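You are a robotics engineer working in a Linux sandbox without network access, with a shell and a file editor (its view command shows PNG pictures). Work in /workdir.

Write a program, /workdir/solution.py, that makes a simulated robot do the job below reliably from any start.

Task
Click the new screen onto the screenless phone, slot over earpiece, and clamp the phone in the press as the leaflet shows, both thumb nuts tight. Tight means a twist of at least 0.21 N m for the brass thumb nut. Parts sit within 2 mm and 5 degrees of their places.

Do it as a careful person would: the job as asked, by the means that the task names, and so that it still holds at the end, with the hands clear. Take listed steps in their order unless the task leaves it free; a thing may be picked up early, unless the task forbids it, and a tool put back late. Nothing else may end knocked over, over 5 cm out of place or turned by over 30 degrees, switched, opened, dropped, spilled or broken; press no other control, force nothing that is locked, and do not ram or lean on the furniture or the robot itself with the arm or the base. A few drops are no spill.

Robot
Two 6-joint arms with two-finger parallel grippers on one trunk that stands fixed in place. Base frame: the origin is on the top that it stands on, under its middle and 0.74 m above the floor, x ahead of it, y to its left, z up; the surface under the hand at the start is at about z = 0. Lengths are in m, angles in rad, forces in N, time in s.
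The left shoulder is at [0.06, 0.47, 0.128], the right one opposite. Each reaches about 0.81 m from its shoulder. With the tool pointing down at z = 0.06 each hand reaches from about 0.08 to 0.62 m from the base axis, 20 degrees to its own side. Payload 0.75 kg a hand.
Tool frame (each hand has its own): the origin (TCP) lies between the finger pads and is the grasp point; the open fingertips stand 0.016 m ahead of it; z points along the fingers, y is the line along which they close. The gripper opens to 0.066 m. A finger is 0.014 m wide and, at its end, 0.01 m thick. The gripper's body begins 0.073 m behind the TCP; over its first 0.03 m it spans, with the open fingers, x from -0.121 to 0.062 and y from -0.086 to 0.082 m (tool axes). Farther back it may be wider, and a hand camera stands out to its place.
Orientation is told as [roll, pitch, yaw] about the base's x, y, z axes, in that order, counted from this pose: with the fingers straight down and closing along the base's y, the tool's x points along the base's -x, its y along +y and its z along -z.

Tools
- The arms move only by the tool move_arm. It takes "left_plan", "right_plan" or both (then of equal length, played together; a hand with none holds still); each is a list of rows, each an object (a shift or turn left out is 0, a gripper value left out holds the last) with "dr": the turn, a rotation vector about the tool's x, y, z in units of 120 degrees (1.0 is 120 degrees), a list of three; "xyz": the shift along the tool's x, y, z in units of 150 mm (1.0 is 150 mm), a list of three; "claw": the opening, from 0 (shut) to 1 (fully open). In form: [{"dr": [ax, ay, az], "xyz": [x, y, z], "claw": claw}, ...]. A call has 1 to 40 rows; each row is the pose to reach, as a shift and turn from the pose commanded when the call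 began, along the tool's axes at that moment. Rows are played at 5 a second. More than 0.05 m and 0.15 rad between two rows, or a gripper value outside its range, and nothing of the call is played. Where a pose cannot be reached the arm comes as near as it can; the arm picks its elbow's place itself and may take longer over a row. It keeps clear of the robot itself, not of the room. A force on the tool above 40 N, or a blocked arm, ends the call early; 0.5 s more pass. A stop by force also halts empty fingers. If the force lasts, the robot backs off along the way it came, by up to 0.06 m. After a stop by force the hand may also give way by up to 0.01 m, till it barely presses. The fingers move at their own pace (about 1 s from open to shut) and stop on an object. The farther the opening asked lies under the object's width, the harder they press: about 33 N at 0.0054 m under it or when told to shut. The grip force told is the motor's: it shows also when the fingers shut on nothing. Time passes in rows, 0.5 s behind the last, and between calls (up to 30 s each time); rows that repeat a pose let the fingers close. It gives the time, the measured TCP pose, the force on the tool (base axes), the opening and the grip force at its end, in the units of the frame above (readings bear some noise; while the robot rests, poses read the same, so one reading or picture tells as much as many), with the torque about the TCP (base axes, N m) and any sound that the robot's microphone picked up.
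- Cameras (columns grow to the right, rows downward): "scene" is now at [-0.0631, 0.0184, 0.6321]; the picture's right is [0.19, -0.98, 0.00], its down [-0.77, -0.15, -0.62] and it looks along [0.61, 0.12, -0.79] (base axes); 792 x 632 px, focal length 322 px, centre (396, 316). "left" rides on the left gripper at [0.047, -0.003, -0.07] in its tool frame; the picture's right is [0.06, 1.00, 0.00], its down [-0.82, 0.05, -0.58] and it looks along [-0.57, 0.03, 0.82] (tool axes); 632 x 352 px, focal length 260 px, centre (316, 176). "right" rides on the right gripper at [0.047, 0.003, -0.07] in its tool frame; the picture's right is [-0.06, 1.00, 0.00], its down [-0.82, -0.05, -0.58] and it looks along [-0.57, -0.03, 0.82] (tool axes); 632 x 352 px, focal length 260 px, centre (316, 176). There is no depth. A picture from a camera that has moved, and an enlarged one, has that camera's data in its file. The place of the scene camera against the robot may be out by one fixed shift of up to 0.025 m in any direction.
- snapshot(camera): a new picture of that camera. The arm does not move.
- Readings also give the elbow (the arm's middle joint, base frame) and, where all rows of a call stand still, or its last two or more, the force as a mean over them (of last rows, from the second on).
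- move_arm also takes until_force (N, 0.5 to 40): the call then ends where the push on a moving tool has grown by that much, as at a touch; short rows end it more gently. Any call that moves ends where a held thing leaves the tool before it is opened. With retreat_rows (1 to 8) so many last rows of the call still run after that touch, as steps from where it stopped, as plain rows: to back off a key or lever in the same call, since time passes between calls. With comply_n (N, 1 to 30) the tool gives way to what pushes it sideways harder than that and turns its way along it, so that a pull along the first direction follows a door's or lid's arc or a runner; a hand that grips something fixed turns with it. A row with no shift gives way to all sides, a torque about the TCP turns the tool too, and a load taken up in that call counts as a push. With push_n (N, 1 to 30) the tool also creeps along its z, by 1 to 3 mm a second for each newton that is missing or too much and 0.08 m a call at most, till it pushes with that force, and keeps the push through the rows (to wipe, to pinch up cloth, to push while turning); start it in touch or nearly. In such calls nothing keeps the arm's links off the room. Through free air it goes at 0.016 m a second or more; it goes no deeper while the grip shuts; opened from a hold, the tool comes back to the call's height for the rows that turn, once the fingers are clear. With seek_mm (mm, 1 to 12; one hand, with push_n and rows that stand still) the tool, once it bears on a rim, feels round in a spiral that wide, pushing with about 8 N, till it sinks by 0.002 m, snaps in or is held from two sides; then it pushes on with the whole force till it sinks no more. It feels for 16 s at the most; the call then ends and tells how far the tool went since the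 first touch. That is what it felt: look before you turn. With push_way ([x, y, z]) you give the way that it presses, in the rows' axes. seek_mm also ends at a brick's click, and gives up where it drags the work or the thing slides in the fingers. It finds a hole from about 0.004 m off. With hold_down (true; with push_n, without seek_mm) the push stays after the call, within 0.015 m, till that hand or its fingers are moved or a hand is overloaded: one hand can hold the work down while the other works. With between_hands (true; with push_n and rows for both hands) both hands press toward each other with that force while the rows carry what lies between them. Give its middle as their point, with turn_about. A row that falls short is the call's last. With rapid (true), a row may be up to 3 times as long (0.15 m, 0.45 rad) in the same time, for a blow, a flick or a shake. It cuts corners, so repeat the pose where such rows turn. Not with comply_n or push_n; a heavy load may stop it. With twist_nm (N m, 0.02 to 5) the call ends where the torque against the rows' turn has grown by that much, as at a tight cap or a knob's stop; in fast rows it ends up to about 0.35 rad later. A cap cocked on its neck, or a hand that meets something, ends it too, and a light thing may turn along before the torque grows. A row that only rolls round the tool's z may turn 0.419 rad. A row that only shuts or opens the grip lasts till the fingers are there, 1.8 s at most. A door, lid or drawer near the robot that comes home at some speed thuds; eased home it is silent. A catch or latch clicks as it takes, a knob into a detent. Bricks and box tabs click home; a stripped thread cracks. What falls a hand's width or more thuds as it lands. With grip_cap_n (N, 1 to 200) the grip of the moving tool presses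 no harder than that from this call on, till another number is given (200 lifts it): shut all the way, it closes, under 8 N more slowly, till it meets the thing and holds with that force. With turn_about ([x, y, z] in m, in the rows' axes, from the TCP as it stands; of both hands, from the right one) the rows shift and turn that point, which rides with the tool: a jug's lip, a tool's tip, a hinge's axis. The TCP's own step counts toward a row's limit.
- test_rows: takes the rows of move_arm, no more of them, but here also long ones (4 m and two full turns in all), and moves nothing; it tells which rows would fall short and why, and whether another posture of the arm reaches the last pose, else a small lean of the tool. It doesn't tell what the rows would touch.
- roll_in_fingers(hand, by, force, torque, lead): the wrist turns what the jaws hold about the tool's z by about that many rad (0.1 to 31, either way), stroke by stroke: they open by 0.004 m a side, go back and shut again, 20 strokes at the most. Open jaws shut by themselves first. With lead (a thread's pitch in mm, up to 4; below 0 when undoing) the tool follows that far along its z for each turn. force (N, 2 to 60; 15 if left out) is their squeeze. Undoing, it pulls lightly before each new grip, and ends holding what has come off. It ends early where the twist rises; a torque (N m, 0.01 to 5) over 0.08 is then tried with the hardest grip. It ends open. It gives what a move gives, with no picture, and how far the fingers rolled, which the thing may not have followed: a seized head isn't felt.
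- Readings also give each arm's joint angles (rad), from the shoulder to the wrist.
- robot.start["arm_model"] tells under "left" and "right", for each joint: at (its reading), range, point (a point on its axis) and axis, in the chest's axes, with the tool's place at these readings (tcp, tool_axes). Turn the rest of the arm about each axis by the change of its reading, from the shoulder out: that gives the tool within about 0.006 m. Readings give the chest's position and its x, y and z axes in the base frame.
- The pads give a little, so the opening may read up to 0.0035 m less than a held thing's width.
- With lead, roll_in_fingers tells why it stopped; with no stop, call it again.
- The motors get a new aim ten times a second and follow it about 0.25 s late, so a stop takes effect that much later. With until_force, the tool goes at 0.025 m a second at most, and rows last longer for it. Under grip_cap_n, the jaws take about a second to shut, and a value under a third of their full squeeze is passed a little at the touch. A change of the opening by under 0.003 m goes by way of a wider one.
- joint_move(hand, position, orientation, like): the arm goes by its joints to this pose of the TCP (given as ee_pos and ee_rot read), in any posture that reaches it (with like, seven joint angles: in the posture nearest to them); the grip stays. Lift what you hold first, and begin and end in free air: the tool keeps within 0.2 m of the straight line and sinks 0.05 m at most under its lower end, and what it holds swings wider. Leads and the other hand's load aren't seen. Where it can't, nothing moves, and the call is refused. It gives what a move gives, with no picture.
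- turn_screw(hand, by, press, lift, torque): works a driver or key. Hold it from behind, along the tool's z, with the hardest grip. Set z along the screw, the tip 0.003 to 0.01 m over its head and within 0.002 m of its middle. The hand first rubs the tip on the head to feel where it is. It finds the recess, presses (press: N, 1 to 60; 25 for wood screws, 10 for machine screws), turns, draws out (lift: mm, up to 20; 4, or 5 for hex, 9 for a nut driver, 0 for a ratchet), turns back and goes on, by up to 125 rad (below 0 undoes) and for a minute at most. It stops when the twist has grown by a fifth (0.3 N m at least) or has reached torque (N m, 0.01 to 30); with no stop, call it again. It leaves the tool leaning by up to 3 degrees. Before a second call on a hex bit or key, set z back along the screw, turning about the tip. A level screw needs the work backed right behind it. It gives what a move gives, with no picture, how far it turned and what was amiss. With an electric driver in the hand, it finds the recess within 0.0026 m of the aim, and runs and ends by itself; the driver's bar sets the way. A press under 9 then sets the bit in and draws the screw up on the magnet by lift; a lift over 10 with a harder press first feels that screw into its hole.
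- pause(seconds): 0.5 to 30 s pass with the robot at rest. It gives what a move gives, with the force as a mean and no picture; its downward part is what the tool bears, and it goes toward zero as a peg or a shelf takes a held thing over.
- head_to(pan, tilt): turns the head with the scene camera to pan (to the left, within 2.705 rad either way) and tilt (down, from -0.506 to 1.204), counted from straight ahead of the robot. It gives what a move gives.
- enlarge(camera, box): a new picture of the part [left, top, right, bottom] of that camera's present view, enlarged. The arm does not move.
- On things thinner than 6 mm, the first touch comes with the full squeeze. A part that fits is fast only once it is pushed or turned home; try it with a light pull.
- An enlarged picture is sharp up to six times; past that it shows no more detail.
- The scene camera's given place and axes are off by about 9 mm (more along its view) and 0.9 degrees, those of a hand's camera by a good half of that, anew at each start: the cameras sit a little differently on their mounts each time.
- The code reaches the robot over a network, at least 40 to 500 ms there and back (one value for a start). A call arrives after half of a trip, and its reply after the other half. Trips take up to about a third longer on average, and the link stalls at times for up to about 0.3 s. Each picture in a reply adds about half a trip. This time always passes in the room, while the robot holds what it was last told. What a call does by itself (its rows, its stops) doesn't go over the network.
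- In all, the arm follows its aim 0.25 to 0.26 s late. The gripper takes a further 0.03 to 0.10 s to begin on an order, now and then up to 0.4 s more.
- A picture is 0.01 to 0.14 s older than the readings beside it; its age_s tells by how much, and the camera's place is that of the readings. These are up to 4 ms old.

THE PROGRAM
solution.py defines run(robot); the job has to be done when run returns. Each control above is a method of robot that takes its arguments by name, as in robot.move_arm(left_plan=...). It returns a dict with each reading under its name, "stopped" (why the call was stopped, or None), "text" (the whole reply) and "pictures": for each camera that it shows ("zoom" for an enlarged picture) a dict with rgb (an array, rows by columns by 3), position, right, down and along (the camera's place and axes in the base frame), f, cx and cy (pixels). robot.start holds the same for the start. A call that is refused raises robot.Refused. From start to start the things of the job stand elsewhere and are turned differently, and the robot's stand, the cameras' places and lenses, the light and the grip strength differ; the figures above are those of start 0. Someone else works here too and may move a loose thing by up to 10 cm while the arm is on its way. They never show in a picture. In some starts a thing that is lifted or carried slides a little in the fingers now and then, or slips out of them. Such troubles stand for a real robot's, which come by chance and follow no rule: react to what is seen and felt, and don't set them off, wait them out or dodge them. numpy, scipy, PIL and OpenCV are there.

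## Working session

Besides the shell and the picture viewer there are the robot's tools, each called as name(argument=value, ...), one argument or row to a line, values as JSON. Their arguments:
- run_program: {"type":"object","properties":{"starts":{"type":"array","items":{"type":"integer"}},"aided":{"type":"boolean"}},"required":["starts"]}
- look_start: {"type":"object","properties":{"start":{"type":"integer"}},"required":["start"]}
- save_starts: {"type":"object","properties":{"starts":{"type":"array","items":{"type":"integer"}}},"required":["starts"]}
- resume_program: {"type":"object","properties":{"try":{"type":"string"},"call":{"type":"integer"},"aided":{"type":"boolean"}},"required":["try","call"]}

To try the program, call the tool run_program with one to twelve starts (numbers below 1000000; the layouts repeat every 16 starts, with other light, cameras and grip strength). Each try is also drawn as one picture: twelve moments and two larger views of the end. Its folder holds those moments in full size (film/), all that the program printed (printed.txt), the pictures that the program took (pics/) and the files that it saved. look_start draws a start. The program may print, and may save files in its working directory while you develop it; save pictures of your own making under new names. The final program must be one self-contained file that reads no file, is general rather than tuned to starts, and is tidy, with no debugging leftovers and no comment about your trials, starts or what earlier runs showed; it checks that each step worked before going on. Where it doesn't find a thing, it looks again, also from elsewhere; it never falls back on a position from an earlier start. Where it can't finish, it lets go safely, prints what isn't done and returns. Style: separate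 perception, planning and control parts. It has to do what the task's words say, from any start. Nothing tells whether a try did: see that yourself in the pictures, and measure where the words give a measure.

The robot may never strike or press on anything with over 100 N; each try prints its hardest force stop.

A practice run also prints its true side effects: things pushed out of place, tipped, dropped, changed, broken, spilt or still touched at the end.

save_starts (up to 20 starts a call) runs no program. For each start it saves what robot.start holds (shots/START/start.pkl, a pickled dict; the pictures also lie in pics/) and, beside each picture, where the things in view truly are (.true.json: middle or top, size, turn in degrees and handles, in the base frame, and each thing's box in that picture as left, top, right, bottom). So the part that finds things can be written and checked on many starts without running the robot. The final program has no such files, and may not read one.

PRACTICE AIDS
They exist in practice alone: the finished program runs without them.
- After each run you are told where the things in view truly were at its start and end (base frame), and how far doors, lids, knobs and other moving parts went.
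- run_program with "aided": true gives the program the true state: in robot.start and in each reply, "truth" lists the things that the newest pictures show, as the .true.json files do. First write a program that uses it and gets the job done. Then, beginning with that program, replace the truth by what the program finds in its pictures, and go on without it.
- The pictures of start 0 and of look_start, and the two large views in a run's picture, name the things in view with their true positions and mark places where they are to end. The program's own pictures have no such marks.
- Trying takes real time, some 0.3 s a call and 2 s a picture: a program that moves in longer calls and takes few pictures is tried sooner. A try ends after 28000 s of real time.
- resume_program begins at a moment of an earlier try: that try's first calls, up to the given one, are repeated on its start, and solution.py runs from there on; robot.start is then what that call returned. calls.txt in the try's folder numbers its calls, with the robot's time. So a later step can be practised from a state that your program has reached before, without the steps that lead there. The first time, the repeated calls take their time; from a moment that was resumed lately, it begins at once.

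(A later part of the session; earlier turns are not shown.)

```bash
cd /workdir; ls runs/049_start407/pics | grep png | tr '\n' ' '; for r in runs/04[0-7]_start*; do s=$(grep SOUNDS $r/log.txt | tail -1 | cut -c1-200); echo "$r $s"; done
```

```text
000_left.png 000_right.png 000_scene.png 003_scene.png 004_zoom.png 005_zoom.png 006_zoom.png 007_zoom.png 008_zoom.png 010_zoom.png 011_zoom.png 012_zoom.png 015_left.png 018_left.png 020_left.png 027_left.png 029_left.png 030_zoom.png 034_left.png 035_zoom.png 037_left.png 038_zoom.png 043_left.png 044_zoom.png 050_right.png 052_right.png 057_right.png 060_right.png 061_zoom.png 064_right.png 065_zoom.png 067_right.png 068_zoom.png 070_right.png 071_zoom.png 075_right.png 076_zoom.png 079_right.png 081_right.png 086_right.png 089_right.png 090_zoom.png 096_right.png 097_zoom.png 104_right.png 105_zoom.png 109_right.png 110_zoom.png 116_left.png 117_zoom.png 122_left.png 123_zoom.png 126_left.png 128_left.png 133_left.png 135_left.png 136_zoom.png 138_left.png 139_zoom.png 141_left.png 143_zoom.png 147_left.png 148_zoom.png 151_left.png 153_left.png 158_left.png 160_left.png 161_zoom.png 163_left.png 164_zoom.png 166_left.png 167_zoom.png 172_left.png 173_zoom.png 175_left.png 178_left.png 183_left.png 186_left.png 187_zoom.png 189_left.png 190_zoom.png 192_left.png 193_zoom.png 195_left.png 196_zoom.png 198_left.png 199_zoom.png 202_left.png 203_zoom.png 205_left.png 206_zoom.png 208_left.png 209_zoom.png 211_left.png 212_zoom.png 214_left.png 215_zoom.png 217_left.png 218_zoom.png 221_left.png 222_zoom.png 224_left.png 225_zoom.png 235_scene.png 236_zoom.png 238_right.png 239_zoom.png 244_left.png 246_left.png 254_left.png 256_left.png 257_zoom.png 260_left.png 261_zoom.png 263_left.png 264_zoom.png 267_left.png 268_zoom.png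 270_left.png 271_zoom.png 273_left.png 274_zoom.png 276_left.png 277_zoom.png 279_left.png 280_zoom.png 282_left.png 283_zoom.png 285_left.png 286_zoom.png 288_left.png 289_zoom.png 293_left.png 294_zoom.png 296_left.png 297_zoom.png 299_left.png 300_zoom.png 310_scene.png 311_zoom.png 313_right.png 314_zoom.png 319_left.png 321_left.png 326_left.png 328_left.png 329_zoom.png 331_left.png 332_zoom.png 336_left.png 337_zoom.png 339_left.png 340_zoom.png 343_left.png 344_zoom.png 346_left.png 347_zoom.png 377_left.png 378_zoom.png 383_right.png 385_right.png 389_right.png 391_right.png 392_zoom.png 394_right.png 395_zoom.png 397_right.png 398_zoom.png 401_right.png 402_zoom.png 405_right.png 406_zoom.png 408_right.png 409_zoom.png 439_right.png 440_zoom.png 445_right.png 446_zoom.png 605_right.png 606_zoom.png runs/040_start104 [516 1412s] SOUNDS ['snap', 'pop', 'snap', 'pop', 'snap', 'pop', 'snap', 'pop', 'snap'] calls 516 real 1412
runs/040_start108 [605 1585s] SOUNDS ['snap', 'pop', 'snap', 'pop'] calls 605 real 1585
runs/040_start112 [380  896s] SOUNDS ['snap'] calls 380 real 896
runs/040_start113 [364  945s] SOUNDS ['snap', 'pop', 'snap'] calls 364 real 945
runs/040_start114 [351  819s] SOUNDS ['snap'] calls 351 real 819
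runs/040_start115 [436 1142s] SOUNDS ['snap'] calls 436 real 1142
runs/040_start116 [357  844s] SOUNDS ['snap'] calls 357 real 844
runs/040_start117 [1500 3448s] SOUNDS ['snap', 'pop', 'snap', 'pop', 'snap', 'pop', 'snap', 'pop', 'snap', 'pop', 'snap', 'pop', 'snap', 'pop', 'snap', 'pop', 'snap', 'pop', 'snap', 'pop', 'snap', 'pop', 'snap', 'pop',
runs/041_start108 [658 1267s] SOUNDS ['snap', 'pop', 'snap', 'pop', 'snap', 'pop', 'snap', 'pop', 'snap', 'pop', 'snap', 'pop', 'snap', 'pop', 'snap', 'pop', 'snap', 'pop', 'snap', 'pop', 'snap'] calls 658 real 1267
runs/042_start108 [487  732s] SOUNDS ['pop', 'snap', 'pop', 'snap', 'pop', 'snap', 'pop'] calls 487 real 732
runs/043_start108 [1052 1549s] SOUNDS ['pop', 'snap', 'pop', 'snap', 'pop', 'snap', 'pop', 'snap', 'pop', 'snap', 'pop', 'snap', 'pop', 'snap', 'pop', 'snap', 'pop', 'snap', 'pop', 'snap', 'pop', 'snap', 'pop', 'snap',
runs/044_start105 [531 1142s] SOUNDS ['snap'] calls 531 real 1142
runs/044_start106 [403  851s] SOUNDS ['snap', 'pop', 'snap'] calls 403 real 851
runs/044_start107 [412  862s] SOUNDS ['snap'] calls 412 real 862
runs/044_start109 [415  838s] SOUNDS ['snap', 'pop', 'snap'] calls 415 real 838
runs/044_start110 [409  866s] SOUNDS ['snap'] calls 409 real 866
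runs/044_start111 [544 1120s] SOUNDS ['snap', 'pop', 'snap'] calls 544 real 1120
runs/044_start118 [450  942s] SOUNDS ['snap'] calls 450 real 942
runs/044_start119 [429  889s] SOUNDS ['snap'] calls 429 real 889
runs/045_start208 [445 2308s] SOUNDS ['snap', 'pop', 'snap'] calls 445 real 2308
runs/045_start209 [399 2077s] SOUNDS ['snap'] calls 399 real 2077
runs/045_start210 [424 2163s] SOUNDS ['snap', 'pop', 'snap'] calls 424 real 2163
runs/045_start211 [410 2099s] SOUNDS ['snap'] calls 410 real 2099
runs/045_start212 [433 2137s] SOUNDS ['snap'] calls 433 real 2137
runs/045_start213 [423 2252s] SOUNDS ['snap'] calls 423 real 2252
runs/045_start216 
runs/045_start220 
runs/045_start222 [513 2917s] SOUNDS ['snap'] calls 513 real 2917
runs/045_start223 
runs/045_start227 
runs/045_start228 [520 3122s] SOUNDS ['snap'] calls 520 real 3122
runs/046_start230 [381 1340s] SOUNDS ['snap'] calls 381 real 1340
runs/046_start231 [435 1690s] SOUNDS ['snap', 'pop', 'snap'] calls 435 real 1690
runs/046_start232 [484 1571s] SOUNDS ['snap'] calls 484 real 1571
runs/046_start233 [421 1519s] SOUNDS ['snap'] calls 421 real 1519
runs/046_start234 [580 2347s] SOUNDS ['snap'] calls 580 real 2347
runs/046_start235 [412 1422s] SOUNDS ['snap', 'pop', 'snap', 'pop', 'snap'] calls 412 real 1422
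runs/046_start236 [460 1534s] SOUNDS ['snap'] calls 460 real 1534
runs/046_start237 [399 1381s] SOUNDS ['snap', 'pop', 'snap'] calls 399 real 1381
runs/046_start239 [387 1569s] SOUNDS ['snap', 'pop', 'snap'] calls 387 real 1569
runs/046_start243 [451 1709s] SOUNDS ['snap', 'pop', 'snap'] calls 451 real 1709
runs/047_start304 [467 1308s] SOUNDS ['snap'] calls 467 real 1308
runs/047_start305 [224  826s] SOUNDS ['snap', 'pop'] calls 224 real 826
runs/047_start306 [396 1128s] SOUNDS ['snap'] calls 396 real 1128
runs/047_start307 [412 1067s] SOUNDS ['snap', 'pop', 'snap', 'pop', 'snap'] calls 412 real 1067
runs/047_start308 [372  944s] SOUNDS ['snap'] calls 372 real 944
runs/047_start309 [433 1190s] SOUNDS ['snap', 'pop', 'snap', 'pop', 'snap', 'pop', 'snap'] calls 433 real 1190
runs/047_start310 [439 1142s] SOUNDS ['snap', 'pop', 'snap'] calls 439 real 1142
runs/047_start314 [451 1167s] SOUNDS ['snap', 'pop', 'snap', 'pop', 'snap'] calls 451 real 1167
runs/047_start316 [416 1078s] SOUNDS ['snap', 'pop', 'snap'] calls 416 real 1078
runs/047_start318 [437 1137s] SOUNDS ['snap', 'pop', 'snap', 'pop', 'snap', 'pop', 'snap'] calls 437 real 1137
```

```bash
cd /workdir; for r in runs/04[4-7]_start*; do if grep -q 'heard: pop' $r/log.txt; then echo "== $r"; awk '/=== step/{st=$5} /heard/{h=$0; getline; sub(/.*heard: /,"",h); printf "  step %s %s %s\n", st, h, substr($0,1,200)}' $r/log.txt | sed -E 's/lag \[[^]]*\]//' ; fi; done | cut -c1-220
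```

```text
== runs/044_start106
  step step snap'] [ 92  290s]     l sink/press_on 5 rows; at (318.5 57.1 45.5 | -0.1 0.3 -89.0)  F [-1.6, 2.9, 12.6] Tz 0.0 gap 0.0
  step 8 pop'] [326  738s]     l grip/turn_on 1 rows; at (316.4 145.9 70.3 | -0.2 0.1 -71.4)  F [-0.2, 1.3, -1.3] Tz 0.01 gap 37.8
  step 8 snap'] [336  752s]     r roll_to/turn_on 1 rows; at (319.7 -22.6 70.1 | 0.2 0.1 38.9)  F [-1.6, -2.0, 0.4] Tz 0.12 gap 29.3
== runs/044_start109
  step step snap'] [ 90  276s]     l sink/press_on 5 rows; at (274.9 12.1 45.2 | -0.3 0.7 -89.2)  F [-1.6, 3.2, 10.5] Tz 0.02 gap 0.0
  step 8 pop'] [366  765s]     r roll_to/turn_on 1 rows; at (276.8 -69.3 68.7 | 0.2 -0.1 25.6)  F [0.7, 1.9, 0.1] Tz 0.12 gap 28.6
  step 8 snap'] [376  779s]     l roll_to/turn_on 1 rows; at (275.5 98.7 71.0 | 0.4 0.3 -50.1)  F [-1.6, 2.2, -0.6] Tz 0.28 gap 28.6
== runs/044_start111
  step step snap'] [121  380s]     l wipe/drag 37 rows; at (209.8 44.3 20.0 | 0.4 -0.4 -89.6)  F [0.1, 0.9, 0.9] Tz -0.03 gap 0.0
  step 8 pop'] [422  951s]     l roll_to/turn_on 1 rows; at (318.0 137.1 69.8 | 0.1 0.1 -80.1)  F [1.2, -2.1, 0.2] Tz 0.08 gap 29.0
  step 8 snap'] [475 1006s]     r roll_to/turn_on 1 rows; at (316.8 -30.8 70.8 | -0.4 -0.2 66.8)  F [1.4, 2.6, 1.7] Tz 0.09 gap 28.5
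== runs/045_start208
  step step snap'] [ 88  996s]     l sink/press_on 5 rows; at (318.2 52.5 46.1 | -0.2 0.5 -89.5)  F [-1.9, 3.2, 9.6] Tz 0.02 gap 0.0
  step 6 pop'] [153 1239s]     l go/slide_down 6 rows; at (318.1 51.5 56.7 | 0.2 1.0 -90.2)  F [1.0, -1.7, 1.5] Tz -0.01 gap 53.9
  step 6 snap'] [154 1242s]     l grip/let_go/place 1 rows; at (318.7 51.7 57.0 | 0.3 1.0 -90.2)  F [0.7, -1.7, -0.5] Tz 0.01 gap 61.0
== runs/045_start210
  step step snap'] [100 1025s]     r sink/press_on 5 rows; at (263.3 -84.1 45.1 | 0.4 0.6 89.4)  F [-2.9, -4.5, 8.3] Tz -0.03 gap 0.1
  step 8 pop'] [386 2034s]     r roll_to/turn_on 1 rows; at (266.4 -2.7 70.3 | 0.1 0.1 17.9)  F [-1.3, -4.8, 0.4] Tz 0.04 gap 28.2
  step 8 snap'] [395 2066s]     r roll_to/turn_on 1 rows; at (263.6 -169.9 70.7 | -0.0 -0.1 49.9)  F [0.2, -0.8, -0.2] Tz 0.07 gap 28.4
== runs/046_start231
  step step snap'] [ 95  505s]     l sink/press_on 5 rows; at (316.8 4.6 45.7 | -0.3 0.4 -90.4)  F [-1.2, 2.4, 9.8] Tz -0.04 gap 0.2
  step step pop'] [ 96  508s]     l go/press_on 6 rows; at (317.7 3.8 76.5 | 0.0 0.0 -90.4)  F [-2.1, 3.1, -1.8] Tz 0.0 gap 0.2
  step step snap'] [105  548s]     r sink/press_on 5 rows; at (315.3 -25.7 45.2 | 0.3 0.6 89.6)  F [-2.9, -4.1, 12.7] Tz 0.0 gap 0.0
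== runs/046_start235
  step step snap'] [103  467s]     r sink/press_on 5 rows; at (320.8 -39.3 46.3 | 0.1 0.4 90.9)  F [-0.9, -3.2, 8.9] Tz 0.0 gap 0.0
  step 8 pop'] [371 1312s]     r roll_to/turn_on 1 rows; at (321.9 -126.1 71.7 | -0.0 0.3 24.5)  F [1.7, 1.2, -0.1] Tz 0.06 gap 28.4
  step 8 snap'] [372 1314s]     r roll_to/turn_on 1 rows; at (322.0 -126.1 71.8 | -0.0 0.3 24.5)  F [0.1, -0.3, 0.9] Tz 0.03 gap 28.4
  step 8 pop'] [380 1336s]     l roll_to/turn_on 1 rows; at (319.9 40.8 68.6 | -0.0 0.0 -48.3)  F [1.1, -1.7, -0.1] Tz 0.07 gap 28.6
  step 8 snap'] [381 1337s]     l grip/turn_on 1 rows; at (320.1 40.6 68.7 | -0.0 -0.0 -49.0)  F [1.0, -4.1, 0.6] Tz -0.03 gap 37.9
== runs/046_start237
  step step snap'] [ 88  437s]     l sink/press_on 5 rows; at (274.0 9.8 45.1 | -0.2 0.7 -90.1)  F [-3.1, 7.4, 9.3] Tz 0.02 gap 0.0
  step 8 pop'] [320 1178s]     r roll_to/turn_on 1 rows; at (273.0 -69.7 70.8 | 0.3 -0.2 38.2)  F [0.2, 1.1, 0.8] Tz 0.05 gap 29.2
  step 8 snap'] [336 1218s]     l roll_to/turn_on 1 rows; at (274.1 97.7 69.2 | 0.1 0.1 -67.9)  F [0.7, -0.7, 0.1] Tz 0.07 gap 28.5
== runs/046_start239
  step step snap'] [ 88  500s]     l sink/press_on 5 rows; at (317.7 49.0 44.6 | -0.1 0.4 -91.0)  F [-3.7, 5.6, 9.4] Tz 0.04 gap 0.0
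  step 8 pop'] [336 1401s]     r roll_to/turn_on 1 rows; at (314.9 -30.0 68.8 | -0.2 0.3 36.4)  F [0.5, 0.0, -0.1] Tz 0.04 gap 29.1
  step 8 snap'] [337 1403s]     r grip/turn_on 1 rows; at (314.9 -30.0 68.9 | -0.3 0.4 36.0)  F [0.7, 1.6, -0.6] Tz 0.03 gap 37.9
== runs/046_start243
  step 4 snap'] [139  691s]     l sink/press_on 5 rows; at (320.2 156.0 45.2 | -0.6 0.4 -89.4)  F [-1.3, 2.2, 9.3] Tz 0.02 gap 0.0
  step 4 pop'] [140  695s]     l go/press_on 5 rows; at (321.5 155.8 74.6 | -0.1 -0.0 -89.5)  F [2.1, -3.8, -0.4] Tz 0.03 gap 0.0
  step 4 snap'] [147  718s]     l sink/press_on 5 rows; at (320.8 120.8 44.7 | -0.7 0.5 -89.8)  F [-5.0, 7.7, 15.5] Tz 0.03 gap 0.0
== runs/047_start305
  step 4 snap'] [211  776s]     l sink/press_on 5 rows; at (321.3 39.2 45.3 | -0.1 0.4 -90.9)  F [-3.9, 7.0, 17.1] Tz 0.04 gap 0.2
  step 4 pop'] [212  779s]     l go/press_on 6 rows; at (320.1 41.3 76.8 | -0.1 0.1 -90.9)  F [-0.8, 2.5, -1.0] Tz -0.03 gap 0.2
== runs/047_start307
  step step snap'] [ 90  255s]     l sink/press_on 5 rows; at (321.2 157.2 44.3 | -0.7 1.0 -88.6)  F [-4.1, 5.7, 22.9] Tz -0.02 gap 0.0
  step step pop'] [ 91  257s]     l go/press_on 6 rows; at (321.1 155.9 75.5 | -0.1 0.0 -88.5)  F [0.0, 0.5, -1.3] Tz 0.03 gap 0.0
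  step step snap'] [ 98  271s]     l sink/press_on 5 rows; at (320.9 120.3 44.3 | -0.5 0.4 -89.2)  F [-3.1, 4.8, 14.6] Tz -0.01 gap 0.0
  step 8 pop'] [360  971s]     l roll_to/turn_on 1 rows; at (322.3 77.6 69.1 | -0.2 0.2 -83.9)  F [0.2, -0.4, 0.3] Tz 0.37 gap 28.5
  step 8 snap'] [367  981s]     l grip/take_hold/turn_on 1 rows; at (320.6 244.1 69.9 | -0.2 0.2 -13.0)  F [-0.7, 0.1, -0.1] Tz 0.0 gap 28.3
== runs/047_start309
  step step snap'] [ 95  291s]     r sink/press_on 5 rows; at (323.3 -30.7 45.1 | 0.1 0.4 90.5)  F [-3.4, -5.9, 7.5] Tz 0.02 gap 0.2
  step step pop'] [ 96  295s]     r go/press_on 6 rows; at (322.1 -30.2 76.3 | 0.0 -0.0 90.7)  F [2.2, 1.6, -0.2] Tz -0.01 gap 0.2
  step step snap'] [103  367s]     r sink/press_on 5 rows; at (322.7 -65.1 45.2 | 0.0 0.1 89.9)  F [-2.1, -2.2, 9.3] Tz -0.02 gap 0.2
  step 8 pop'] [350 1003s]     r roll_to/turn_on 1 rows; at (321.7 -117.3 68.2 | -0.1 0.1 39.6)  F [1.2, 0.9, 0.7] Tz 0.04 gap 28.9
  step 8 snap'] [360 1030s]     l roll_to/turn_on 1 rows; at (322.8 51.2 69.0 | -0.2 0.3 -81.3)  F [0.3, -0.9, 0.2] Tz 0.12 gap 28.4
  step 8 pop'] [370 1054s]     r roll_to/turn_on 1 rows; at (321.3 -117.5 69.6 | -0.4 0.1 25.2)  F [1.8, 1.3, -0.2] Tz 0.04 gap 28.5
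  step 8 snap'] [378 1072s]     l roll_to/turn_on 1 rows; at (322.5 50.7 69.9 | 0.1 0.0 -50.0)  F [-2.7, 2.9, 0.9] Tz 0.19 gap 29.0
== runs/047_start310
  step step snap'] [ 88  255s]     l sink/press_on 5 rows; at (323.6 8.2 45.7 | -0.6 -4.2 -89.6)  F [-3.2, 6.0, 7.9] Tz 0.02 gap 0.1
  step step pop'] [ 89  257s]     l go/press_on 6 rows; at (324.6 8.3 77.1 | -0.1 -4.8 -89.5)  F [-0.9, 2.1, -2.9] Tz -0.02 gap 0.1
  step step snap'] [ 98  297s]     r sink/press_on 5 rows; at (325.3 -22.2 46.0 | 0.1 0.3 90.7)  F [-3.0, -4.6, 10.3] Tz 0.03 gap 0.0
== runs/047_start314
  step step snap'] [ 97  284s]     l sink/press_on 5 rows; at (318.6 57.6 45.4 | 0.0 0.4 -89.4)  F [-3.9, 4.8, 11.8] Tz 0.05 gap 0.0
  step step pop'] [ 98  287s]     l go/press_on 6 rows; at (317.7 59.1 74.9 | -0.0 0.3 -89.1)  F [-1.4, 1.1, -1.4] Tz 0.0 gap 0.0
  step step snap'] [105  304s]     l sink/press_on 5 rows; at (316.7 22.3 45.2 | -0.1 0.3 -89.5)  F [-2.6, 3.5, 13.6] Tz -0.01 gap 0.0
  step 8 pop'] [382 1032s]     l roll_to/turn_on 1 rows; at (316.7 145.4 70.7 | -0.2 0.4 -71.6)  F [0.3, -0.1, 0.8] Tz 0.02 gap 28.4
  step 8 snap'] [392 1056s]     r roll_to/turn_on 1 rows; at (316.9 -22.9 70.4 | -0.0 0.2 69.4)  F [-0.5, -1.1, -0.3] Tz 0.15 gap 28.9
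== runs/047_start316
  step step snap'] [ 89  253s]     r sink/press_on 5 rows; at (270.9 14.3 45.8 | 0.2 0.9 90.3)  F [-3.6, -7.4, 9.4] Tz 0.01 gap 0.1
  step step pop'] [ 90  255s]     r go/press_on 6 rows; at (269.1 13.4 76.7 | 0.2 0.2 90.7)  F [-0.1, 0.5, -0.9] Tz 0.0 gap 0.1
  step step snap'] [ 97  270s]     r sink/press_on 5 rows; at (270.1 -22.2 45.8 | 0.1 0.6 90.1)  F [-1.2, -2.4, 10.6] Tz 0.03 gap 0.1
== runs/047_start318
  step step snap'] [ 95  272s]     r sink/press_on 5 rows; at (322.7 -33.2 45.2 | 0.3 0.4 89.9)  F [-2.4, -4.0, 8.1] Tz 0.0 gap 0.0
  step step pop'] [ 96  274s]     r go/press_on 6 rows; at (322.5 -33.2 74.7 | 0.1 0.1 90.1)  F [1.3, 0.9, -0.9] Tz -0.01 gap 0.0
  step step snap'] [103  289s]     r sink/press_on 5 rows; at (323.2 -68.8 45.3 | 0.0 0.3 90.0)  F [-2.0, -2.5, 10.7] Tz -0.01 gap 0.0
  step 8 pop'] [385 1025s]     r roll_to/turn_on 1 rows; at (322.8 -120.1 69.3 | -0.2 -0.6 24.5)  F [0.2, 0.8, 1.6] Tz 0.04 gap 28.5
  step 8 snap'] [386 1027s]     r roll_to/turn_on 1 rows; at (322.9 -120.1 69.3 | -0.1 -0.6 24.5)  F [0.9, 1.5, -0.3] Tz -0.04 gap 28.5
  step 8 pop'] [396 1052s]     l roll_to/turn_on 1 rows; at (322.5 47.8 69.1 | -0.2 0.0 -49.5)  F [1.5, -2.4, 0.6] Tz 0.03 gap 28.8
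  step 8 snap'] [397 1054s]     l roll_to/turn_on 1 rows; at (322.6 47.8 69.2 | -0.2 0.0 -49.5)  F [1.1, 1.4, -0.1] Tz 0.02 gap 28.4
```

```bash
cd /workdir; for i in 18 19 20 21 22; do echo "--- exp$i"; cat dev/exp$i.py; done | head -200; cat dev/off.py
```

```text
--- exp18
def experiment(job):
    b, h, pl = job.bench, job.handler, job.planner
    part = b.screen
    for a in job.arms:
        a.read(job.robot.start); a.parked = False; a.rest(); a.parked = True
    b.forget(part); b.known.append(part)
    part.local = flat(0.397, -0.017, 0, -90.6 * DEG)
    def far(tag):
        T = part.local.copy(); v = b.zoom(T, part.shape, 40 * MM)
        f = Fit([(v, part)], {part: spread(10, 0.5, 0.3, 6)}, b.blockers()).search((8, 4, 2)).refine(); _draw(f, tag)
        _say('FAR', tag, 'agree %.2f' % f.agreement(), _p(part.world), 'moved', (part.world - T)[:3, 3] * 1e3)
    far('first')
    for way, mode in (((0.02, -0.04), 'push'), ((0.01, -0.04), 'sink')):
        arm, T = pl.touch(part, 0, 0)
        _say(arm.side, _p(T @ DOWN)); h.make_room_for(arm)
        arm.travel(raised(T, 30 * MM), claw=0.0); arm.go(raised(T, 4 * MM))
        if mode == 'sink':
            arm.go(raised(T, -5 * MM), stride=4 * MM); p0 = apply(arm.hand.world, FINGER_TIP)
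            arm.go(shifted(T, (*way, -5 * MM)), stride=3 * MM)
        else:
            p0 = apply(arm.hand.world, FINGER_TIP)
            wayq = arm.line(arm.q, shifted(arm.hand.world, (*way, 0)), 3 * MM)
            aims = [arm.aim] * 5 + [q - arm.sag(q) for q in wayq] + [wayq[-1] - arm.sag(wayq[-1])] * 2
            arm.play(aims, push_n=3, push_way=(arm.chain.pose(arm.aim)[2, :3] * -1).tolist())
        _say('TIP moved', (apply(arm.hand.world, FINGER_TIP) - p0) * 1e3, 'to', apply(arm.hand.world, FINGER_TIP) * 1e3)
        if mode == 'push': arm.rest()
        arm.go(raised(arm.hand.world, 15 * MM)); arm.park()
        part.local = shifted(part.local, (way[0] * 0.7, way[1] * 0.7, 0)); far(mode)
    for k, press in enumerate((3, 3, 1.5)):
        g = min((grasp_pose(part, y, 0, 0, 0) for y in (0, np.pi)), key=lambda g: pl.reach_cost(arm, part.world @ g))
        if k == 1: g = min((grasp_pose(part, y, l * DEG, 0, 0) for y in (0, np.pi) for l in (-25, 25)), key=lambda g: pl.reach_cost(arm, part.world @ g))
        arm.travel(raised(part.world @ g, 40 * MM), claw=1.0); h.look_at_loose(arm, part, True)
        arm.go(raised(part.world @ g, 7 * MM)); h.look_at_loose(arm, part, False)
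        def miss(q):
            T = inv(part.world) @ arm.true_pose(q)
            return np.r_[(apply(T, FINGER_TIP) - apply(raised(g, 5 * MM), FINGER_TIP)) * (0.3, 1, 0.4), 0.1 * between(g, T)[3:] * (2, 0.4, 0.4)]
        arm.settle(miss, lambda m: np.abs(m).max() < 1.3 * MM, 5)
        arm.sink(apply(inv(part.world) @ arm.hand.world, TIP_CORNERS)[:, 2].min() + press * MM, rest=False)
        tips = apply(inv(part.world) @ arm.hand.world, TIP_CORNERS)[:, 2] * 1e3
        _say('tips', tips)
        if tips.min() > 3: return
        arm.grip(0); _say('GAP', arm.gap * 1e3)
        if h.holds(arm, part):
            part.attach(arm.hand); T0 = part.local.copy()
            try:
                arm.go(raised(arm.hand.world, 15 * MM)); v = arm.picture()
                f = Fit([(v, part)], {part: spread(3, 3, 3, 3)}, b.blockers()).search((5, 2.5, 1.2)).refine(); _draw(f, 'held')
                _say('HELD agree %.2f' % f.agreement(), _d(between(T0, part.local)), 'overhang %.2f' % (h.overhang(part) * 1e3), 'gap', arm.gap)
                arm.go(raised(arm.hand.world, -13 * MM))
            except Trouble as t: _say('TROUBLE', t)
            part.attach(None)
        arm.grip(0.066); arm.go(raised(arm.hand.world, 35 * MM)); part.local = flat(*part.world[:2, 3], 0, yaw_of(part.world))
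--- exp19

def _tr(job, arm, tag):
    r = job.robot.snapshot(camera=arm.side)
    P = job.bench.press.world[:2, 3]
    _say('   TRUTH', tag, [(t['name'][:5], t['centre'][1:], t['yaw'], t['tilt'], t['foot_top_z']) for t in r.get('truth', []) if norm(np.array(t['centre'][:2]) - P) < 0.1 and t['name'][:3] in ('bra', 'new', 'red')])
def _after_roll(s, out, b, angle, *a, **k):
    if 'job' in _last and (k or (a and a[0])): _tr(_last['job'], s, 'roll %.2f wound %.3f' % (angle, s.wound))
_wrap(Arm, 'roll_to', _after_roll)
_wrap(Turner, 'turn_on', lambda s, o, b, nut, *a, **k: _tr(_last['job'], s.planner.turner(nut)[0], 'turned'))
_wrap(Handler, 'place', lambda s, o, b, arm, *a, **k: _tr(_last['job'], arm, 'placed'))
Turner.ROOM = 0.75 * MM
--- exp20
def _st(job): return 'S' if job.clicked() else 'p'
def _wait(job,arm,n=3):
    s=''
    for _ in range(n):
        arm.command(job.robot.pause,seconds=0.5); s+=_st(job)
    return s
def _tr(job,arm):
    r=job.robot.snapshot(camera=arm.side); P = job.bench.press.world[:2, 3]
    print('P   TRUTH   ',[(t['name'][:5],t['centre'],t['yaw'],t['tilt'],t['foot_top_z']) for t in r.get('truth',[]) if norm(np.array(t['centre'][:2]) - P) < 0.1 and 'press' != t['name'][-5:]])
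def push(job,part,x,y,n=5,step=4*MM):
    b=job.bench; arm,T=job.planner.touch(part,x*MM,y*MM)
    job.handler.make_room_for(arm)
    if norm((arm.hand.world-T)[:3,3])>60*MM: arm.travel(raised(T,12*MM),claw=0.0); b.sight_stack(arm,part,True)
    else: arm.go(raised(T,12*MM),claw=0.0)
    arm.go(raised(T,2*MM)); arm.settle(lambda q: (arm.true_pose(q) - T)[:2, 3], lambda m: norm(m) < 1.5 * MM, 2); out=[_st(job)]; base=arm.aim.copy()
    for k in list(range(1,n+1))+[n//2]:
        arm.play([arm.by_shoulder(base,-step*(k+1))]); s=_st(job)
        out.append('%.1f/%.1f:%s'%(apply(arm.hand.world,FINGER_TIP)[2]*1e3,arm.reply[arm.side+'_force'][2],s+_wait(job,arm,2)))
    tip=apply(inv(b.press.world)@arm.hand.world,FINGER_TIP)*1e3
    arm.go(raised(T,15*MM)); s=_st(job)
    print('P push',part.name,x,y,' '.join(out),'up',s+_wait(job,arm),'tip',tip)
    return arm
def experiment(job):
    b=job.bench
    for x,y in ((0,0),(55,0),(-55,0),(0,22),(0,-22)): arm=push(job,b.screen,x,y)
    _tr(job,arm)
    job.fit_pad(); print('P pad',_st(job))
    for x,y in ((0,0),(50,0),(-50,0),(0,20),(0,0)): arm=push(job,b.pad,x,y)
    _tr(job,arm)
    job.fit_plate(); print('P plate',_st(job))
    for x,y in ((0,0),(50,0),(0,0),(-50,0),(0,20),(0,-20),(68,0),(0,0),(-68,0),(0,0)): arm=push(job,b.plate,x,y)
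    _tr(job,arm)
--- exp21
def _st(job): return 'S' if job.clicked() else 'p'
def _wait(job,arm,n=3):
    s=''
    for _ in range(n):
        arm.command(job.robot.pause,seconds=0.5); s+=_st(job)
    return s
def _tr(job,arm):
    r=job.robot.snapshot(camera=arm.side); P = job.bench.press.world[:2, 3]
    print('P   TRUTH   ',[(t['name'][:5],t['centre'],t['yaw'],t['tilt'],t['foot_top_z']) for t in r.get('truth',[]) if norm(np.array(t['centre'][:2]) - P) < 0.1 and 'press' != t['name'][-5:]])
def push(job,part,x,y,n=5,step=4*MM):
    b=job.bench; arm,T=job.planner.touch(part,x*MM,y*MM)
    job.handler.make_room_for(arm)
    if norm((arm.hand.world-T)[:3,3])>60*MM: arm.travel(raised(T,12*MM),claw=0.0); b.sight_stack(arm,part,True)
    else: arm.go(raised(T,12*MM),claw=0.0)
    arm.go(raised(T,2*MM)); arm.settle(lambda q: (arm.true_pose(q) - T)[:2, 3], lambda m: norm(m) < 1.5 * MM, 2); out=[_st(job)]; base=arm.aim.copy()
    for k in list(range(1,n+1))+[n//2]:
        arm.play([arm.by_shoulder(base,-step*(k+1))]); s=_st(job)
        out.append('%.1f/%.1f:%s'%(apply(arm.hand.world,FINGER_TIP)[2]*1e3,arm.reply[arm.side+'_force'][2],s+_wait(job,arm,2)))
    tip=apply(inv(b.press.world)@arm.hand.world,FINGER_TIP)*1e3
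    arm.go(raised(T,15*MM)); s=_st(job)
    print('P push',part.name,x,y,' '.join(out),'up',s+_wait(job,arm),'tip',tip)
    return arm
def _plate(job,tag):
    b=job.bench; out=[]
    far=b.zoom(b.press.world,b.press.shape,10*MM)
    Fit([(far,x) for x in b.stack],{b.scene:spread(.2,.2,.03,.03),b.plate:spread(1,1,.5,.3),b.pad:spread(1,1,.5,.3)},b.blockers()).refine((1.5,1,.6,.5,.5))
    print('P   ',tag,_st(job),'plate',_p(inv(b.press.world)@b.plate.world),'pad',_p(inv(b.press.world)@b.pad.world))
def experiment(job):
    b=job.bench; job.sounds[:]=['pop']
    for a in job.arms:
        a.read(job.robot.start)
    for a in job.arms:
        if a.hand.world[2,3]<0.15: a.rest(); a.parked=False
        else: a.aim=a.chain.inverse(pose((0.3, a.chain.shoulder[1], 0.22)) @ DOWN); a.parked=True
    print('P start',_wait(job,job.arms[0],4)); job.handler.make_room_for(None); _plate(job,'start'); _tr(job,job.arms[0])
    for x,y in ((0,0),(40,0),(0,0),(-40,0),(0,0)):
        arm=push(job,b.plate,x,y,n=4); _plate(job,'after')
--- exp22
def _st(job): return 'S' if job.clicked() else 'p'
def _wait(job,arm,n=3):
    s=''
    for _ in range(n):
        arm.command(job.robot.pause,seconds=0.5); s+=_st(job)
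    return s
def _tr(job,arm):
    r=job.robot.snapshot(camera=arm.side); P = job.bench.press.world[:2, 3]
    print('P   TRUTH   ',[(t['name'][:5],t['centre'],t['yaw'],t['tilt'],t['foot_top_z']) for t in r.get('truth',[]) if norm(np.array(t['centre'][:2]) - P) < 0.1 and 'press' != t['name'][-5:]])
def push(job,part,x,y,n=5,step=4*MM):
    b=job.bench; arm,T=job.planner.touch(part,x*MM,y*MM)
    job.handler.make_room_for(arm)
    if norm((arm.hand.world-T)[:3,3])>60*MM: arm.travel(raised(T,12*MM),claw=0.0); b.sight_stack(arm,part,True)
    else: arm.go(raised(T,12*MM),claw=0.0)
    arm.go(raised(T,2*MM)); arm.settle(lambda q: (arm.true_pose(q) - T)[:2, 3], lambda m: norm(m) < 1.5 * MM, 2); out=[_st(job)]; base=arm.aim.copy()
    for k in list(range(1,n+1))+[n//2]:
        arm.play([arm.by_shoulder(base,-step*(k+1))]); s=_st(job)
        out.append('%.1f/%.1f:%s'%(apply(arm.hand.world,FINGER_TIP)[2]*1e3,arm.reply[arm.side+'_force'][2],s+_wait(job,arm,2)))
    tip=apply(inv(b.press.world)@arm.hand.world,FINGER_TIP)*1e3
    arm.go(raised(T,15*MM)); s=_st(job)
    print('P push',part.name,x,y,' '.join(out),'up',s+_wait(job,arm),'tip',tip)
    return arm
def _plate(job,tag):
    b=job.bench; out=[]
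    far=b.zoom(b.press.world,b.press.shape,10*MM)
    Fit([(far,x) for x in b.stack],{b.scene:spread(.2,.2,.03,.03),b.plate:spread(1,1,.5,.3),b.pad:spread(1,1,.5,.3)},b.blockers()).refine((1.5,1,.6,.5,.5))
    print('P   ',tag,_st(job),'plate',_p(inv(b.press.world)@b.plate.world),'pad',_p(inv(b.press.world)@b.pad.world))
def _wake(job):
    for a in job.arms:
        a.read(job.robot.start)
    for a in job.arms:
        if a.hand.world[2,3]<0.15: a.rest(); a.parked=False
        else: a.aim=a.chain.inverse(pose((0.3, a.chain.shoulder[1], 0.22)) @ DOWN); a.parked=True
_wrap(Turner, 'turn_on', lambda s, o, b, nut, *a, **k: _seq.append('%d:%.2f%s'%(s.bench.nuts.index(nut),o,_st(_last['job']))))
_seq=[]
def experiment(job):
    b=job.bench; job.sounds[:]=['pop']; _wake(job); t=job.turner
    nuts=[x for x in reversed(b.stack) if x in b.nuts]
    for cycle in range(4):
        s=''
        for nut in nuts:
            arm=t.go_to(nut,False); t.spin(arm,nut,-3.0); s+=_st(job)
        print('P loosened',s,_wait(job,arm)); job.handler.make_room_for(None); _plate(job,'loose')
        for _ in range(2):
            arm=push(job,b.plate,0,0,n=2,step=3.5*MM)
            if job.clicked(): break
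        _plate(job,'pushed'); del _seq[:]
        Turner.LAPS=[1.0,1.3]+12*[0.6]+20*[1.6]
        t.tighten(nuts); print('P tightened',_seq,_wait(job,arm,4)); job.handler.make_room_for(None); _plate(job,'tight'); _tr(job,arm)
        nuts=nuts[::-1]
import sys; sys.path.insert(0,'/workdir/dev')
from util import *
import time, os
os.chdir('/tmp')
exec(srcs(*sorted(glob.glob('/workdir/src/*.py'))))
exec(open('/workdir/dev/debug.py').read())
def _say(*a): _print('[%.0fs]' % (_time.time()-_n['t0']), *a, flush=True)
print=_print
class Fake:
    """answers pictures from a run's stored ones"""
    def __init__(s, run, scene, zooms):
        s.scene=load('/workdir/runs/%s/pics/%03d_scene'%(run,scene)); s.zooms=[load('/workdir/runs/%s/pics/%03d_zoom'%(run,k)) for k in zooms]
    def snapshot(s, camera): return {'pictures':{'scene':s.scene}}
    def enlarge(s, camera, box):
        c=np.array([(box[0]+box[2])/2,(box[1]+box[3])/2]); d=(c-[s.scene['cx'],s.scene['cy']])/s.scene['f']
        def off(z): return np.abs((d*z['f']+[z['cx'],z['cy']])/z['rgb'].shape[1::-1]-.5).max()
        z=min(s.zooms,key=off) if s.zooms else None
        return {'pictures':{'zoom':z if z is not None and off(z)<.42 else s.scene}}
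def state(run,k,robot=None):
    job=_load('/workdir/runs/%s/state_%d.pkl'%(run,k),robot)
    for n in job.bench.nuts: n.shape=nut_shape()
    job.planner=Planner(job.bench,job.arms); job.handler=Handler(job.arms,job.bench,job.planner,job.clicked)
    for a in job.arms: a.hand.local=pose((0.3,a.chain.shoulder[1],0.22))@DOWN
    return job
def picmap(run):
    calls=[l.split() for l in open('/workdir/runs/%s/calls.txt'%run)]
    calls=[int(c[0]) for c in calls if c[-1] in ('snapshot','enlarge')]
    pics=[p for p in sorted(glob.glob('/workdir/runs/%s/pics/*.png'%run),key=lambda p:int(os.path.basename(p).split('_')[0])) if not os.path.basename(p).startswith('000')]
    return dict(zip(calls,pics))
class Replay(Fake):
    """the scene picture before a call and the zooms since"""
    def __init__(s, run, call):
        m=picmap(run); k=max(c for c in m if c<=call and 'scene' in m[c])
        s.scene=load(m[k]); s.zooms=[load(m[c]) for c in m if k<c<=call and 'zoom' in m[c]]
```

```bash
cd /workdir; for r in 041_start108 042_start108 043_start108; do echo == $r; cut -c1-330 runs/$r/printed.txt | grep -v '^$' | head -60; done
```

```text
== 041_start108
P push screen 0 0 S 31.1/0.3:SSS 29.8/2.7:SSS 29.7/6.9:SSS 29.7/11.1:SSS 29.6/16.1:SSS 29.5/10.3:SSS up SSSS tip [ 0.7  -0.05 28.87]
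P push screen 55 0 S 31.2/1.3:SSS 29.9/4.5:SSS 29.7/10.6:SSS 29.6/16.2:SSS 29.6/19.3:SSS 29.6/11.3:SSS up SSSS tip [-54.8   -0.24  29.17]
P push screen -55 0 S 31.6/1.2:SSS 30.4/5.9:SSS 30.3/10.9:SSS 30.2/16.2:SSS 29.9/19.4:SSS 30.1/13.1:SSS up SSSS tip [53.37  1.09 29.33]
P push screen 0 22 S 29.9/2.8:SSS 29.7/4.7:SSS 29.6/11.1:SSS 29.4/14.1:SSS 29.4/17.4:SSS 29.5/11.3:SSS up SSSS tip [ -0.73 -23.65  28.86]
P push screen 0 -22 S 30.9/1.7:SSS 30.7/5.8:SSS 30.7/7.7:SSS 30.6/12.4:SSS 30.5/15.7:SSS 30.5/11.5:SSS up SSSS tip [ 1.32 21.81 29.91]
P   TRUTH    [('green', [0.27, 0.01, 0.02], 90.0, 0, [0.014, 0.026]), ('scree', [0.27, 0.011, 0.026], -90.0, 0, [0.022, 0.029]), ('new w', [0.27, 0.011, 0.029], -90.0, 0, [0.028, 0.03])]
P pad S
P push pad 0 0 S 38.9/4.6:SSS 38.9/7.6:SSS 38.8/10.3:SSS 38.8/15.1:SSS 38.7/18.1:SSS 38.8/11.5:SSS up SSSS tip [-0.52 -0.78 38.19]
P push pad 50 0 S 38.5/1.7:SSS 38.4/6.9:SSS 38.3/10.3:SSS 38.4/16.7:SSS 38.5/19.3:SSS 38.4/12.4:SSS up SSSS tip [-49.59  -1.02  37.89]
P push pad -50 0 S 39.5/2.0:SSS 39.3/7.7:SSS 39.3/12.0:SSS 39.3/17.1:SSS 39.2/20.2:SSS 39.2/10.6:SSS up SSSS tip [48.2  -1.52 38.48]
P push pad 0 20 S 40.2/1.0:SSS 38.5/3.1:SSS 38.4/9.3:SSS 38.2/12.9:SSS 38.2/16.8:SSS 38.2/11.1:SSS up SSSS tip [ -0.13 -18.45  37.62]
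P push pad 0 0 S 38.8/7.0:SSS 38.8/8.9:SSS 38.7/12.8:SSS 38.7/15.4:SSS 38.6/20.7:SSS 38.7/12.2:SSS up SSSS tip [ 0.32  1.   38.05]
P   TRUTH    [('green', [0.27, 0.01, 0.02], 90.0, 0, [0.014, 0.026]), ('scree', [0.271, 0.01, 0.026], -90.0, 0, [0.022, 0.029]), ('black', [0.271, 0.009, 0.034], -90.0, 0, [0.03, 0.038]), ('new w', [0.271, 0.01, 0.029], -90.0, 0, [0.028, 0.03])]
P plate S
P push plate 0 0 S 49.3/2.7:SSS 49.1/6.5:SSS 49.0/10.6:SSS 48.8/15.4:SSS 48.9/17.7:SSS 48.9/13.5:SSS up SSSS tip [-0.05  0.11 48.42]
P push plate 50 0 S 49.2/3.1:SSS 49.0/7.0:Spp 48.4/12.4:ppp 48.3/17.4:ppp 48.3/19.4:ppp 48.3/12.1:ppp up pppp tip [-49.35  -0.15  47.95]
P push plate 0 0 p 50.2/4.3:SSS 50.1/6.7:SSS 49.9/11.9:SSS 49.8/16.2:SSS 49.4/18.4:pSp 49.8/12.6:SSS up SSSS tip [-0.5  -0.68 49.26]
P push plate -50 0 S 49.5/1.7:SSS 49.0/7.6:ppp 48.8/12.7:ppp 48.7/17.1:ppp 48.8/20.2:ppp 48.9/10.1:ppp up pppp tip [49.55  0.35 48.26]
P push plate 0 20 S 50.0/2.5:SSS 49.9/8.0:SSS 49.7/12.0:SSS 49.6/15.6:SSS 49.4/19.0:ppp 49.5/13.2:SSS up SSSS tip [  0.28 -19.05  49.01]
P push plate 0 -20 S 50.2/1.2:SSS 50.2/7.6:SSS 50.1/10.4:SSS 50.0/14.7:SSS 49.9/16.9:Spp 50.0/12.2:SSS up SSSS tip [ 2.41 20.42 49.47]
P push plate 68 0 S 48.9/0.7:SSS 48.2/5.3:ppp 48.1/11.7:pSp 48.1/15.7:ppp 48.1/19.8:pSp 48.2/13.2:ppp up pppp tip [-68.53   0.42  47.65]
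P push plate 0 0 p 51.1/0.1:pSS 50.3/5.9:SSS 50.3/8.6:SSS 50.2/12.8:SSS 50.6/16.8:SSS 50.6/11.0:SSS up SSSS tip [-1.44  0.82 50.04]
P push plate -68 0 S 49.3/2.4:SSS 48.5/6.8:ppp 48.3/17.8:ppp 48.2/17.4:ppp 48.2/22.1:ppp 48.4/10.5:ppp up pppp tip [68.12 -0.57 47.53]
P push plate 0 0 S 50.3/3.6:SSS 50.2/8.5:SSS 50.2/12.4:SSS 50.4/17.0:SSS 50.3/20.4:SSS 50.4/11.9:SSS up SSSS tip [ 0.88 -0.33 49.82]
P   TRUTH    [('green', [0.27, 0.01, 0.02], 90.0, 0, [0.014, 0.026]), ('scree', [0.271, 0.01, 0.026], -90.0, 0, [0.022, 0.029]), ('black', [0.271, 0.009, 0.034], -90.0, 0, [0.03, 0.038]), ('red p', [0.27, 0.01, 0.043], -90.0, 0, [0.038, 0.048]), ('new w', [0.271, 0.01, 0.029], -90.0, 0, [0.028, 0.03])]
SOUNDS ['snap', 'pop', 'snap', 'pop', 'snap', 'pop', 'snap', 'pop', 'snap', 'pop', 'snap', 'pop', 'snap', 'pop', 'snap', 'pop', 'snap', 'pop', 'snap', 'pop', 'snap'] calls 658 real 1267
== 042_start108
P start pppp
P    start p plate (-0.8 -0.1 36.9 | -1.1 0.2 -179.9) pad (-0.7 -0.4 29.4 | -0.5 -0.0 -179.3)
P   TRUTH    [('green', [0.269, 0.01, 0.02], 90.0, 0, [0.014, 0.026]), ('scree', [0.27, 0.01, 0.025], -90.0, 0, [0.022, 0.029]), ('black', [0.27, 0.009, 0.033], -90.0, 0, [0.029, 0.037]), ('red p', [0.27, 0.009, 0.042], -90.0, 0, [0.037, 0.047]), ('new w', [0.27, 0.01, 0.028], -90.0, 0, [0.027, 0.029]), ('brass', [0.27, 0.094, 0
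P push plate 0 0 p 50.1/4.4:ppp 50.1/8.1:ppp 50.0/10.9:ppp 49.9/19.8:Spp 50.0/8.7:ppS up pppp tip [-0.78 -0.59 49.4 ]
P    after p plate (-0.9 -0.4 36.6 | -1.2 -0.0 -179.9) pad (-0.7 -0.9 29.5 | -0.6 -0.1 -179.3)
P push plate 40 0 p 48.4/1.7:ppp 48.1/10.4:ppp 48.0/11.8:ppp 47.9/14.2:ppp 48.2/7.2:ppp up pppp tip [-39.87  -1.21  47.5 ]
P    after p plate (-0.7 -0.4 36.7 | -1.1 -0.4 179.9) pad (-0.7 -0.6 29.5 | -0.6 -0.2 -179.2)
P push plate 0 0 p 50.0/7.3:pSp 49.8/8.2:ppp 49.7/11.7:ppp 49.7/16.9:ppp 49.9/8.4:ppp up pppp tip [-0.83 -0.44 49.23]
P    after p plate (-0.8 -0.6 36.6 | -1.2 -0.1 -179.9) pad (-0.7 -0.8 29.6 | -0.7 -0.2 -179.2)
P push plate -40 0 p 49.4/3.3:ppp 49.3/8.7:ppp 49.3/13.7:ppp 49.3/18.6:ppp 49.3/11.7:ppp up pppp tip [38.92 -0.83 48.59]
P    after p plate (-0.9 -0.7 36.6 | -1.2 -0.1 -179.9) pad (-0.7 -0.8 29.6 | -0.8 -0.2 -179.3)
P push plate 0 0 p 49.9/4.7:ppp 49.9/8.0:ppp 49.7/12.0:ppp 49.8/16.5:ppp 49.9/10.2:ppp up pppp tip [-1.06 -1.05 49.22]
P    after p plate (-0.9 -0.8 36.5 | -1.2 -0.0 -179.8) pad (-0.7 -0.8 29.6 | -0.9 -0.1 -179.3)
SOUNDS ['pop', 'snap', 'pop', 'snap', 'pop', 'snap', 'pop'] calls 487 real 732
== 043_start108
P loosened pp ppp
P    loose p plate (-0.8 -0.1 37.2 | -1.1 0.2 -180.0) pad (-0.7 -0.4 29.4 | -0.5 0.1 -179.4)
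P push plate 0 0 S 50.3/1.6:pSS 50.2/6.2:SSS 50.3/2.2:SSS up pppp tip [-0.65 -0.46 49.66]
P push plate 0 0 S 50.2/5.5:SSS 50.2/7.1:SSS 50.2/4.5:SSS up pppp tip [-1.11 -0.58 49.48]
P    pushed p plate (-0.9 -0.5 36.8 | -1.1 0.3 -179.8) pad (-0.7 -0.9 29.5 | -0.6 0.0 -179.3)
P tightened ['1:0.02p', '0:0.08p', '1:0.06p', '0:0.07p', '1:0.02p', '0:0.10p', '1:0.04p', '0:0.08p', '1:0.55p', '0:0.40p', '1:0.35p'] pppp
P    tight p plate (-0.8 -0.3 37.0 | -1.1 0.1 -179.8) pad (-0.7 -0.8 29.5 | -0.6 -0.3 -179.1)
P   TRUTH    [('green', [0.269, 0.01, 0.02], 90.0, 0, [0.014, 0.026]), ('scree', [0.27, 0.01, 0.025], -90.0, 0, [0.022, 0.029]), ('black', [0.27, 0.009, 0.033], -90.0, 0, [0.029, 0.037]), ('red p', [0.27, 0.009, 0.042], -90.0, 0, [0.037, 0.047]), ('new w', [0.27, 0.01, 0.028], -90.0, 0, [0.027, 0.029]), ('brass', [0.27, 0.094, 0
P loosened Sp ppp
P    loose p plate (-0.8 -0.3 37.5 | -1.1 0.1 -179.8) pad (-0.7 -0.7 29.4 | -0.6 -0.1 -179.2)
P push plate 0 0 S 50.6/6.4:SSS 50.5/8.6:SSS 50.6/1.7:SSS up pppp tip [-0.95 -0.47 49.88]
P push plate 0 0 p 50.5/4.1:SSS 50.5/6.5:SSS 50.5/3.3:SSS up pppp tip [-1.38 -0.82 49.87]
P    pushed p plate (-0.9 -0.4 37.2 | -1.1 0.3 -179.7) pad (-0.7 -1.0 29.5 | -0.7 -0.2 -179.2)
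P tightened ['0:0.06p', '1:0.06p', '0:0.08p', '1:0.07p', '0:0.09p', '1:0.04p', '0:0.11p', '1:0.06p', '0:0.35p', '1:0.38p', '0:0.38p'] pppp
P    tight p plate (-0.9 -0.2 37.2 | -1.1 0.0 -179.6) pad (-0.7 -1.0 29.5 | -0.7 -0.5 -179.0)
P   TRUTH    [('green', [0.269, 0.01, 0.02], 90.0, 0, [0.014, 0.026]), ('scree', [0.27, 0.01, 0.025], -90.0, 0, [0.022, 0.029]), ('black', [0.27, 0.009, 0.033], -90.0, 0, [0.029, 0.037]), ('red p', [0.27, 0.009, 0.042], -90.0, 0, [0.037, 0.047]), ('new w', [0.27, 0.01, 0.028], -90.0, 0, [0.027, 0.029]), ('brass', [0.27, 0.094, 0
P loosened pp ppp
P    loose p plate (-0.9 -0.2 37.7 | -1.1 0.1 -179.7) pad (-0.7 -1.2 29.6 | -0.8 -0.5 -179.0)
P push plate 0 0 S 50.9/3.7:SSS 50.8/6.9:SSS 50.8/3.9:SSS up pppp tip [-1.13  0.4  50.16]
P push plate 0 0 S 50.8/3.1:SSS 50.8/7.3:SSS 50.8/5.3:SSS up pppp tip [-0.96 -0.19 50.15]
P    pushed p plate (-1.0 -0.3 37.5 | -1.1 0.3 -179.6) pad (-0.7 -1.8 29.8 | -0.8 -0.7 -179.0)
P tightened ['1:0.07p', '0:0.10p', '1:0.09p', '0:0.06p', '1:0.05p', '0:0.04p', '1:0.08p', '0:0.36p', '1:0.39p', '0:0.40p'] pppp
P    tight p plate (-0.9 -0.2 37.4 | -1.1 0.1 -179.6) pad (-0.7 -1.9 29.9 | -0.8 -0.9 -178.8)
P   TRUTH    [('green', [0.269, 0.01, 0.02], 90.0, 0, [0.014, 0.026]), ('scree', [0.27, 0.01, 0.025], -90.0, 0, [0.022, 0.029]), ('black', [0.27, 0.009, 0.033], -90.0, 0, [0.029, 0.037]), ('red p', [0.27, 0.009, 0.042], -90.0, 0, [0.037, 0.047]), ('new w', [0.27, 0.01, 0.028], -90.0, 0, [0.027, 0.029]), ('brass', [0.27, 0.094, 0
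P loosened Sp ppp
P    loose p plate (-0.9 -0.2 37.8 | -1.1 0.2 -179.6) pad (-0.6 -2.2 30.0 | -0.9 -1.1 -178.7)
P push plate 0 0 p 51.3/0.5:pSS 50.8/5.1:SSS 50.5/3.9:SSS up pppp tip [-1.28 -0.42 49.86]
P push plate 0 0 S 50.7/5.9:SSS 50.7/7.3:SSS 50.7/4.4:SSS up pppp tip [-0.23  0.23 50.18]
P    pushed p plate (-1.0 -0.2 37.8 | -1.2 0.4 -179.5) pad (-0.6 -2.5 30.1 | -0.9 -1.1 -178.7)
P tightened ['0:0.02p', '1:0.04p', '0:0.11p', '1:0.05p', '0:0.09p', '1:0.07p', '0:0.14p', '1:0.07S', '0:0.35p', '1:0.35p', '0:0.40p'] pppp
P    tight p plate (-0.9 -0.2 37.8 | -1.1 0.2 -179.5) pad (-0.6 -2.6 30.2 | -0.9 -1.4 -178.6)
P   TRUTH    [('green', [0.269, 0.01, 0.02], 90.0, 0, [0.014, 0.026]), ('scree', [0.27, 0.01, 0.025], -90.0, 0, [0.022, 0.029]), ('black', [0.27, 0.009, 0.033], -90.0, 0, [0.029, 0.037]), ('red p', [0.27, 0.009, 0.042], -90.0, 0, [0.037, 0.047]), ('new w', [0.27, 0.01, 0.028], -90.0, 0, [0.027, 0.029]), ('brass', [0.27, 0.094, 0
SOUNDS ['pop', 'snap', 'pop', 'snap', 'pop', 'snap', 'pop', 'snap', 'pop', 'snap', 'pop', 'snap', 'pop', 'snap', 'pop', 'snap', 'pop', 'snap', 'pop', 'snap', 'pop', 'snap', 'pop', 'snap', 'pop', 'snap', 'pop', 'snap', 'pop', 'snap', 'pop', 'snap', 'pop', 'snap', 'pop', 'snap', 'pop', 'snap', 'pop', 'snap', 'pop', 'snap', 'pop', 
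```

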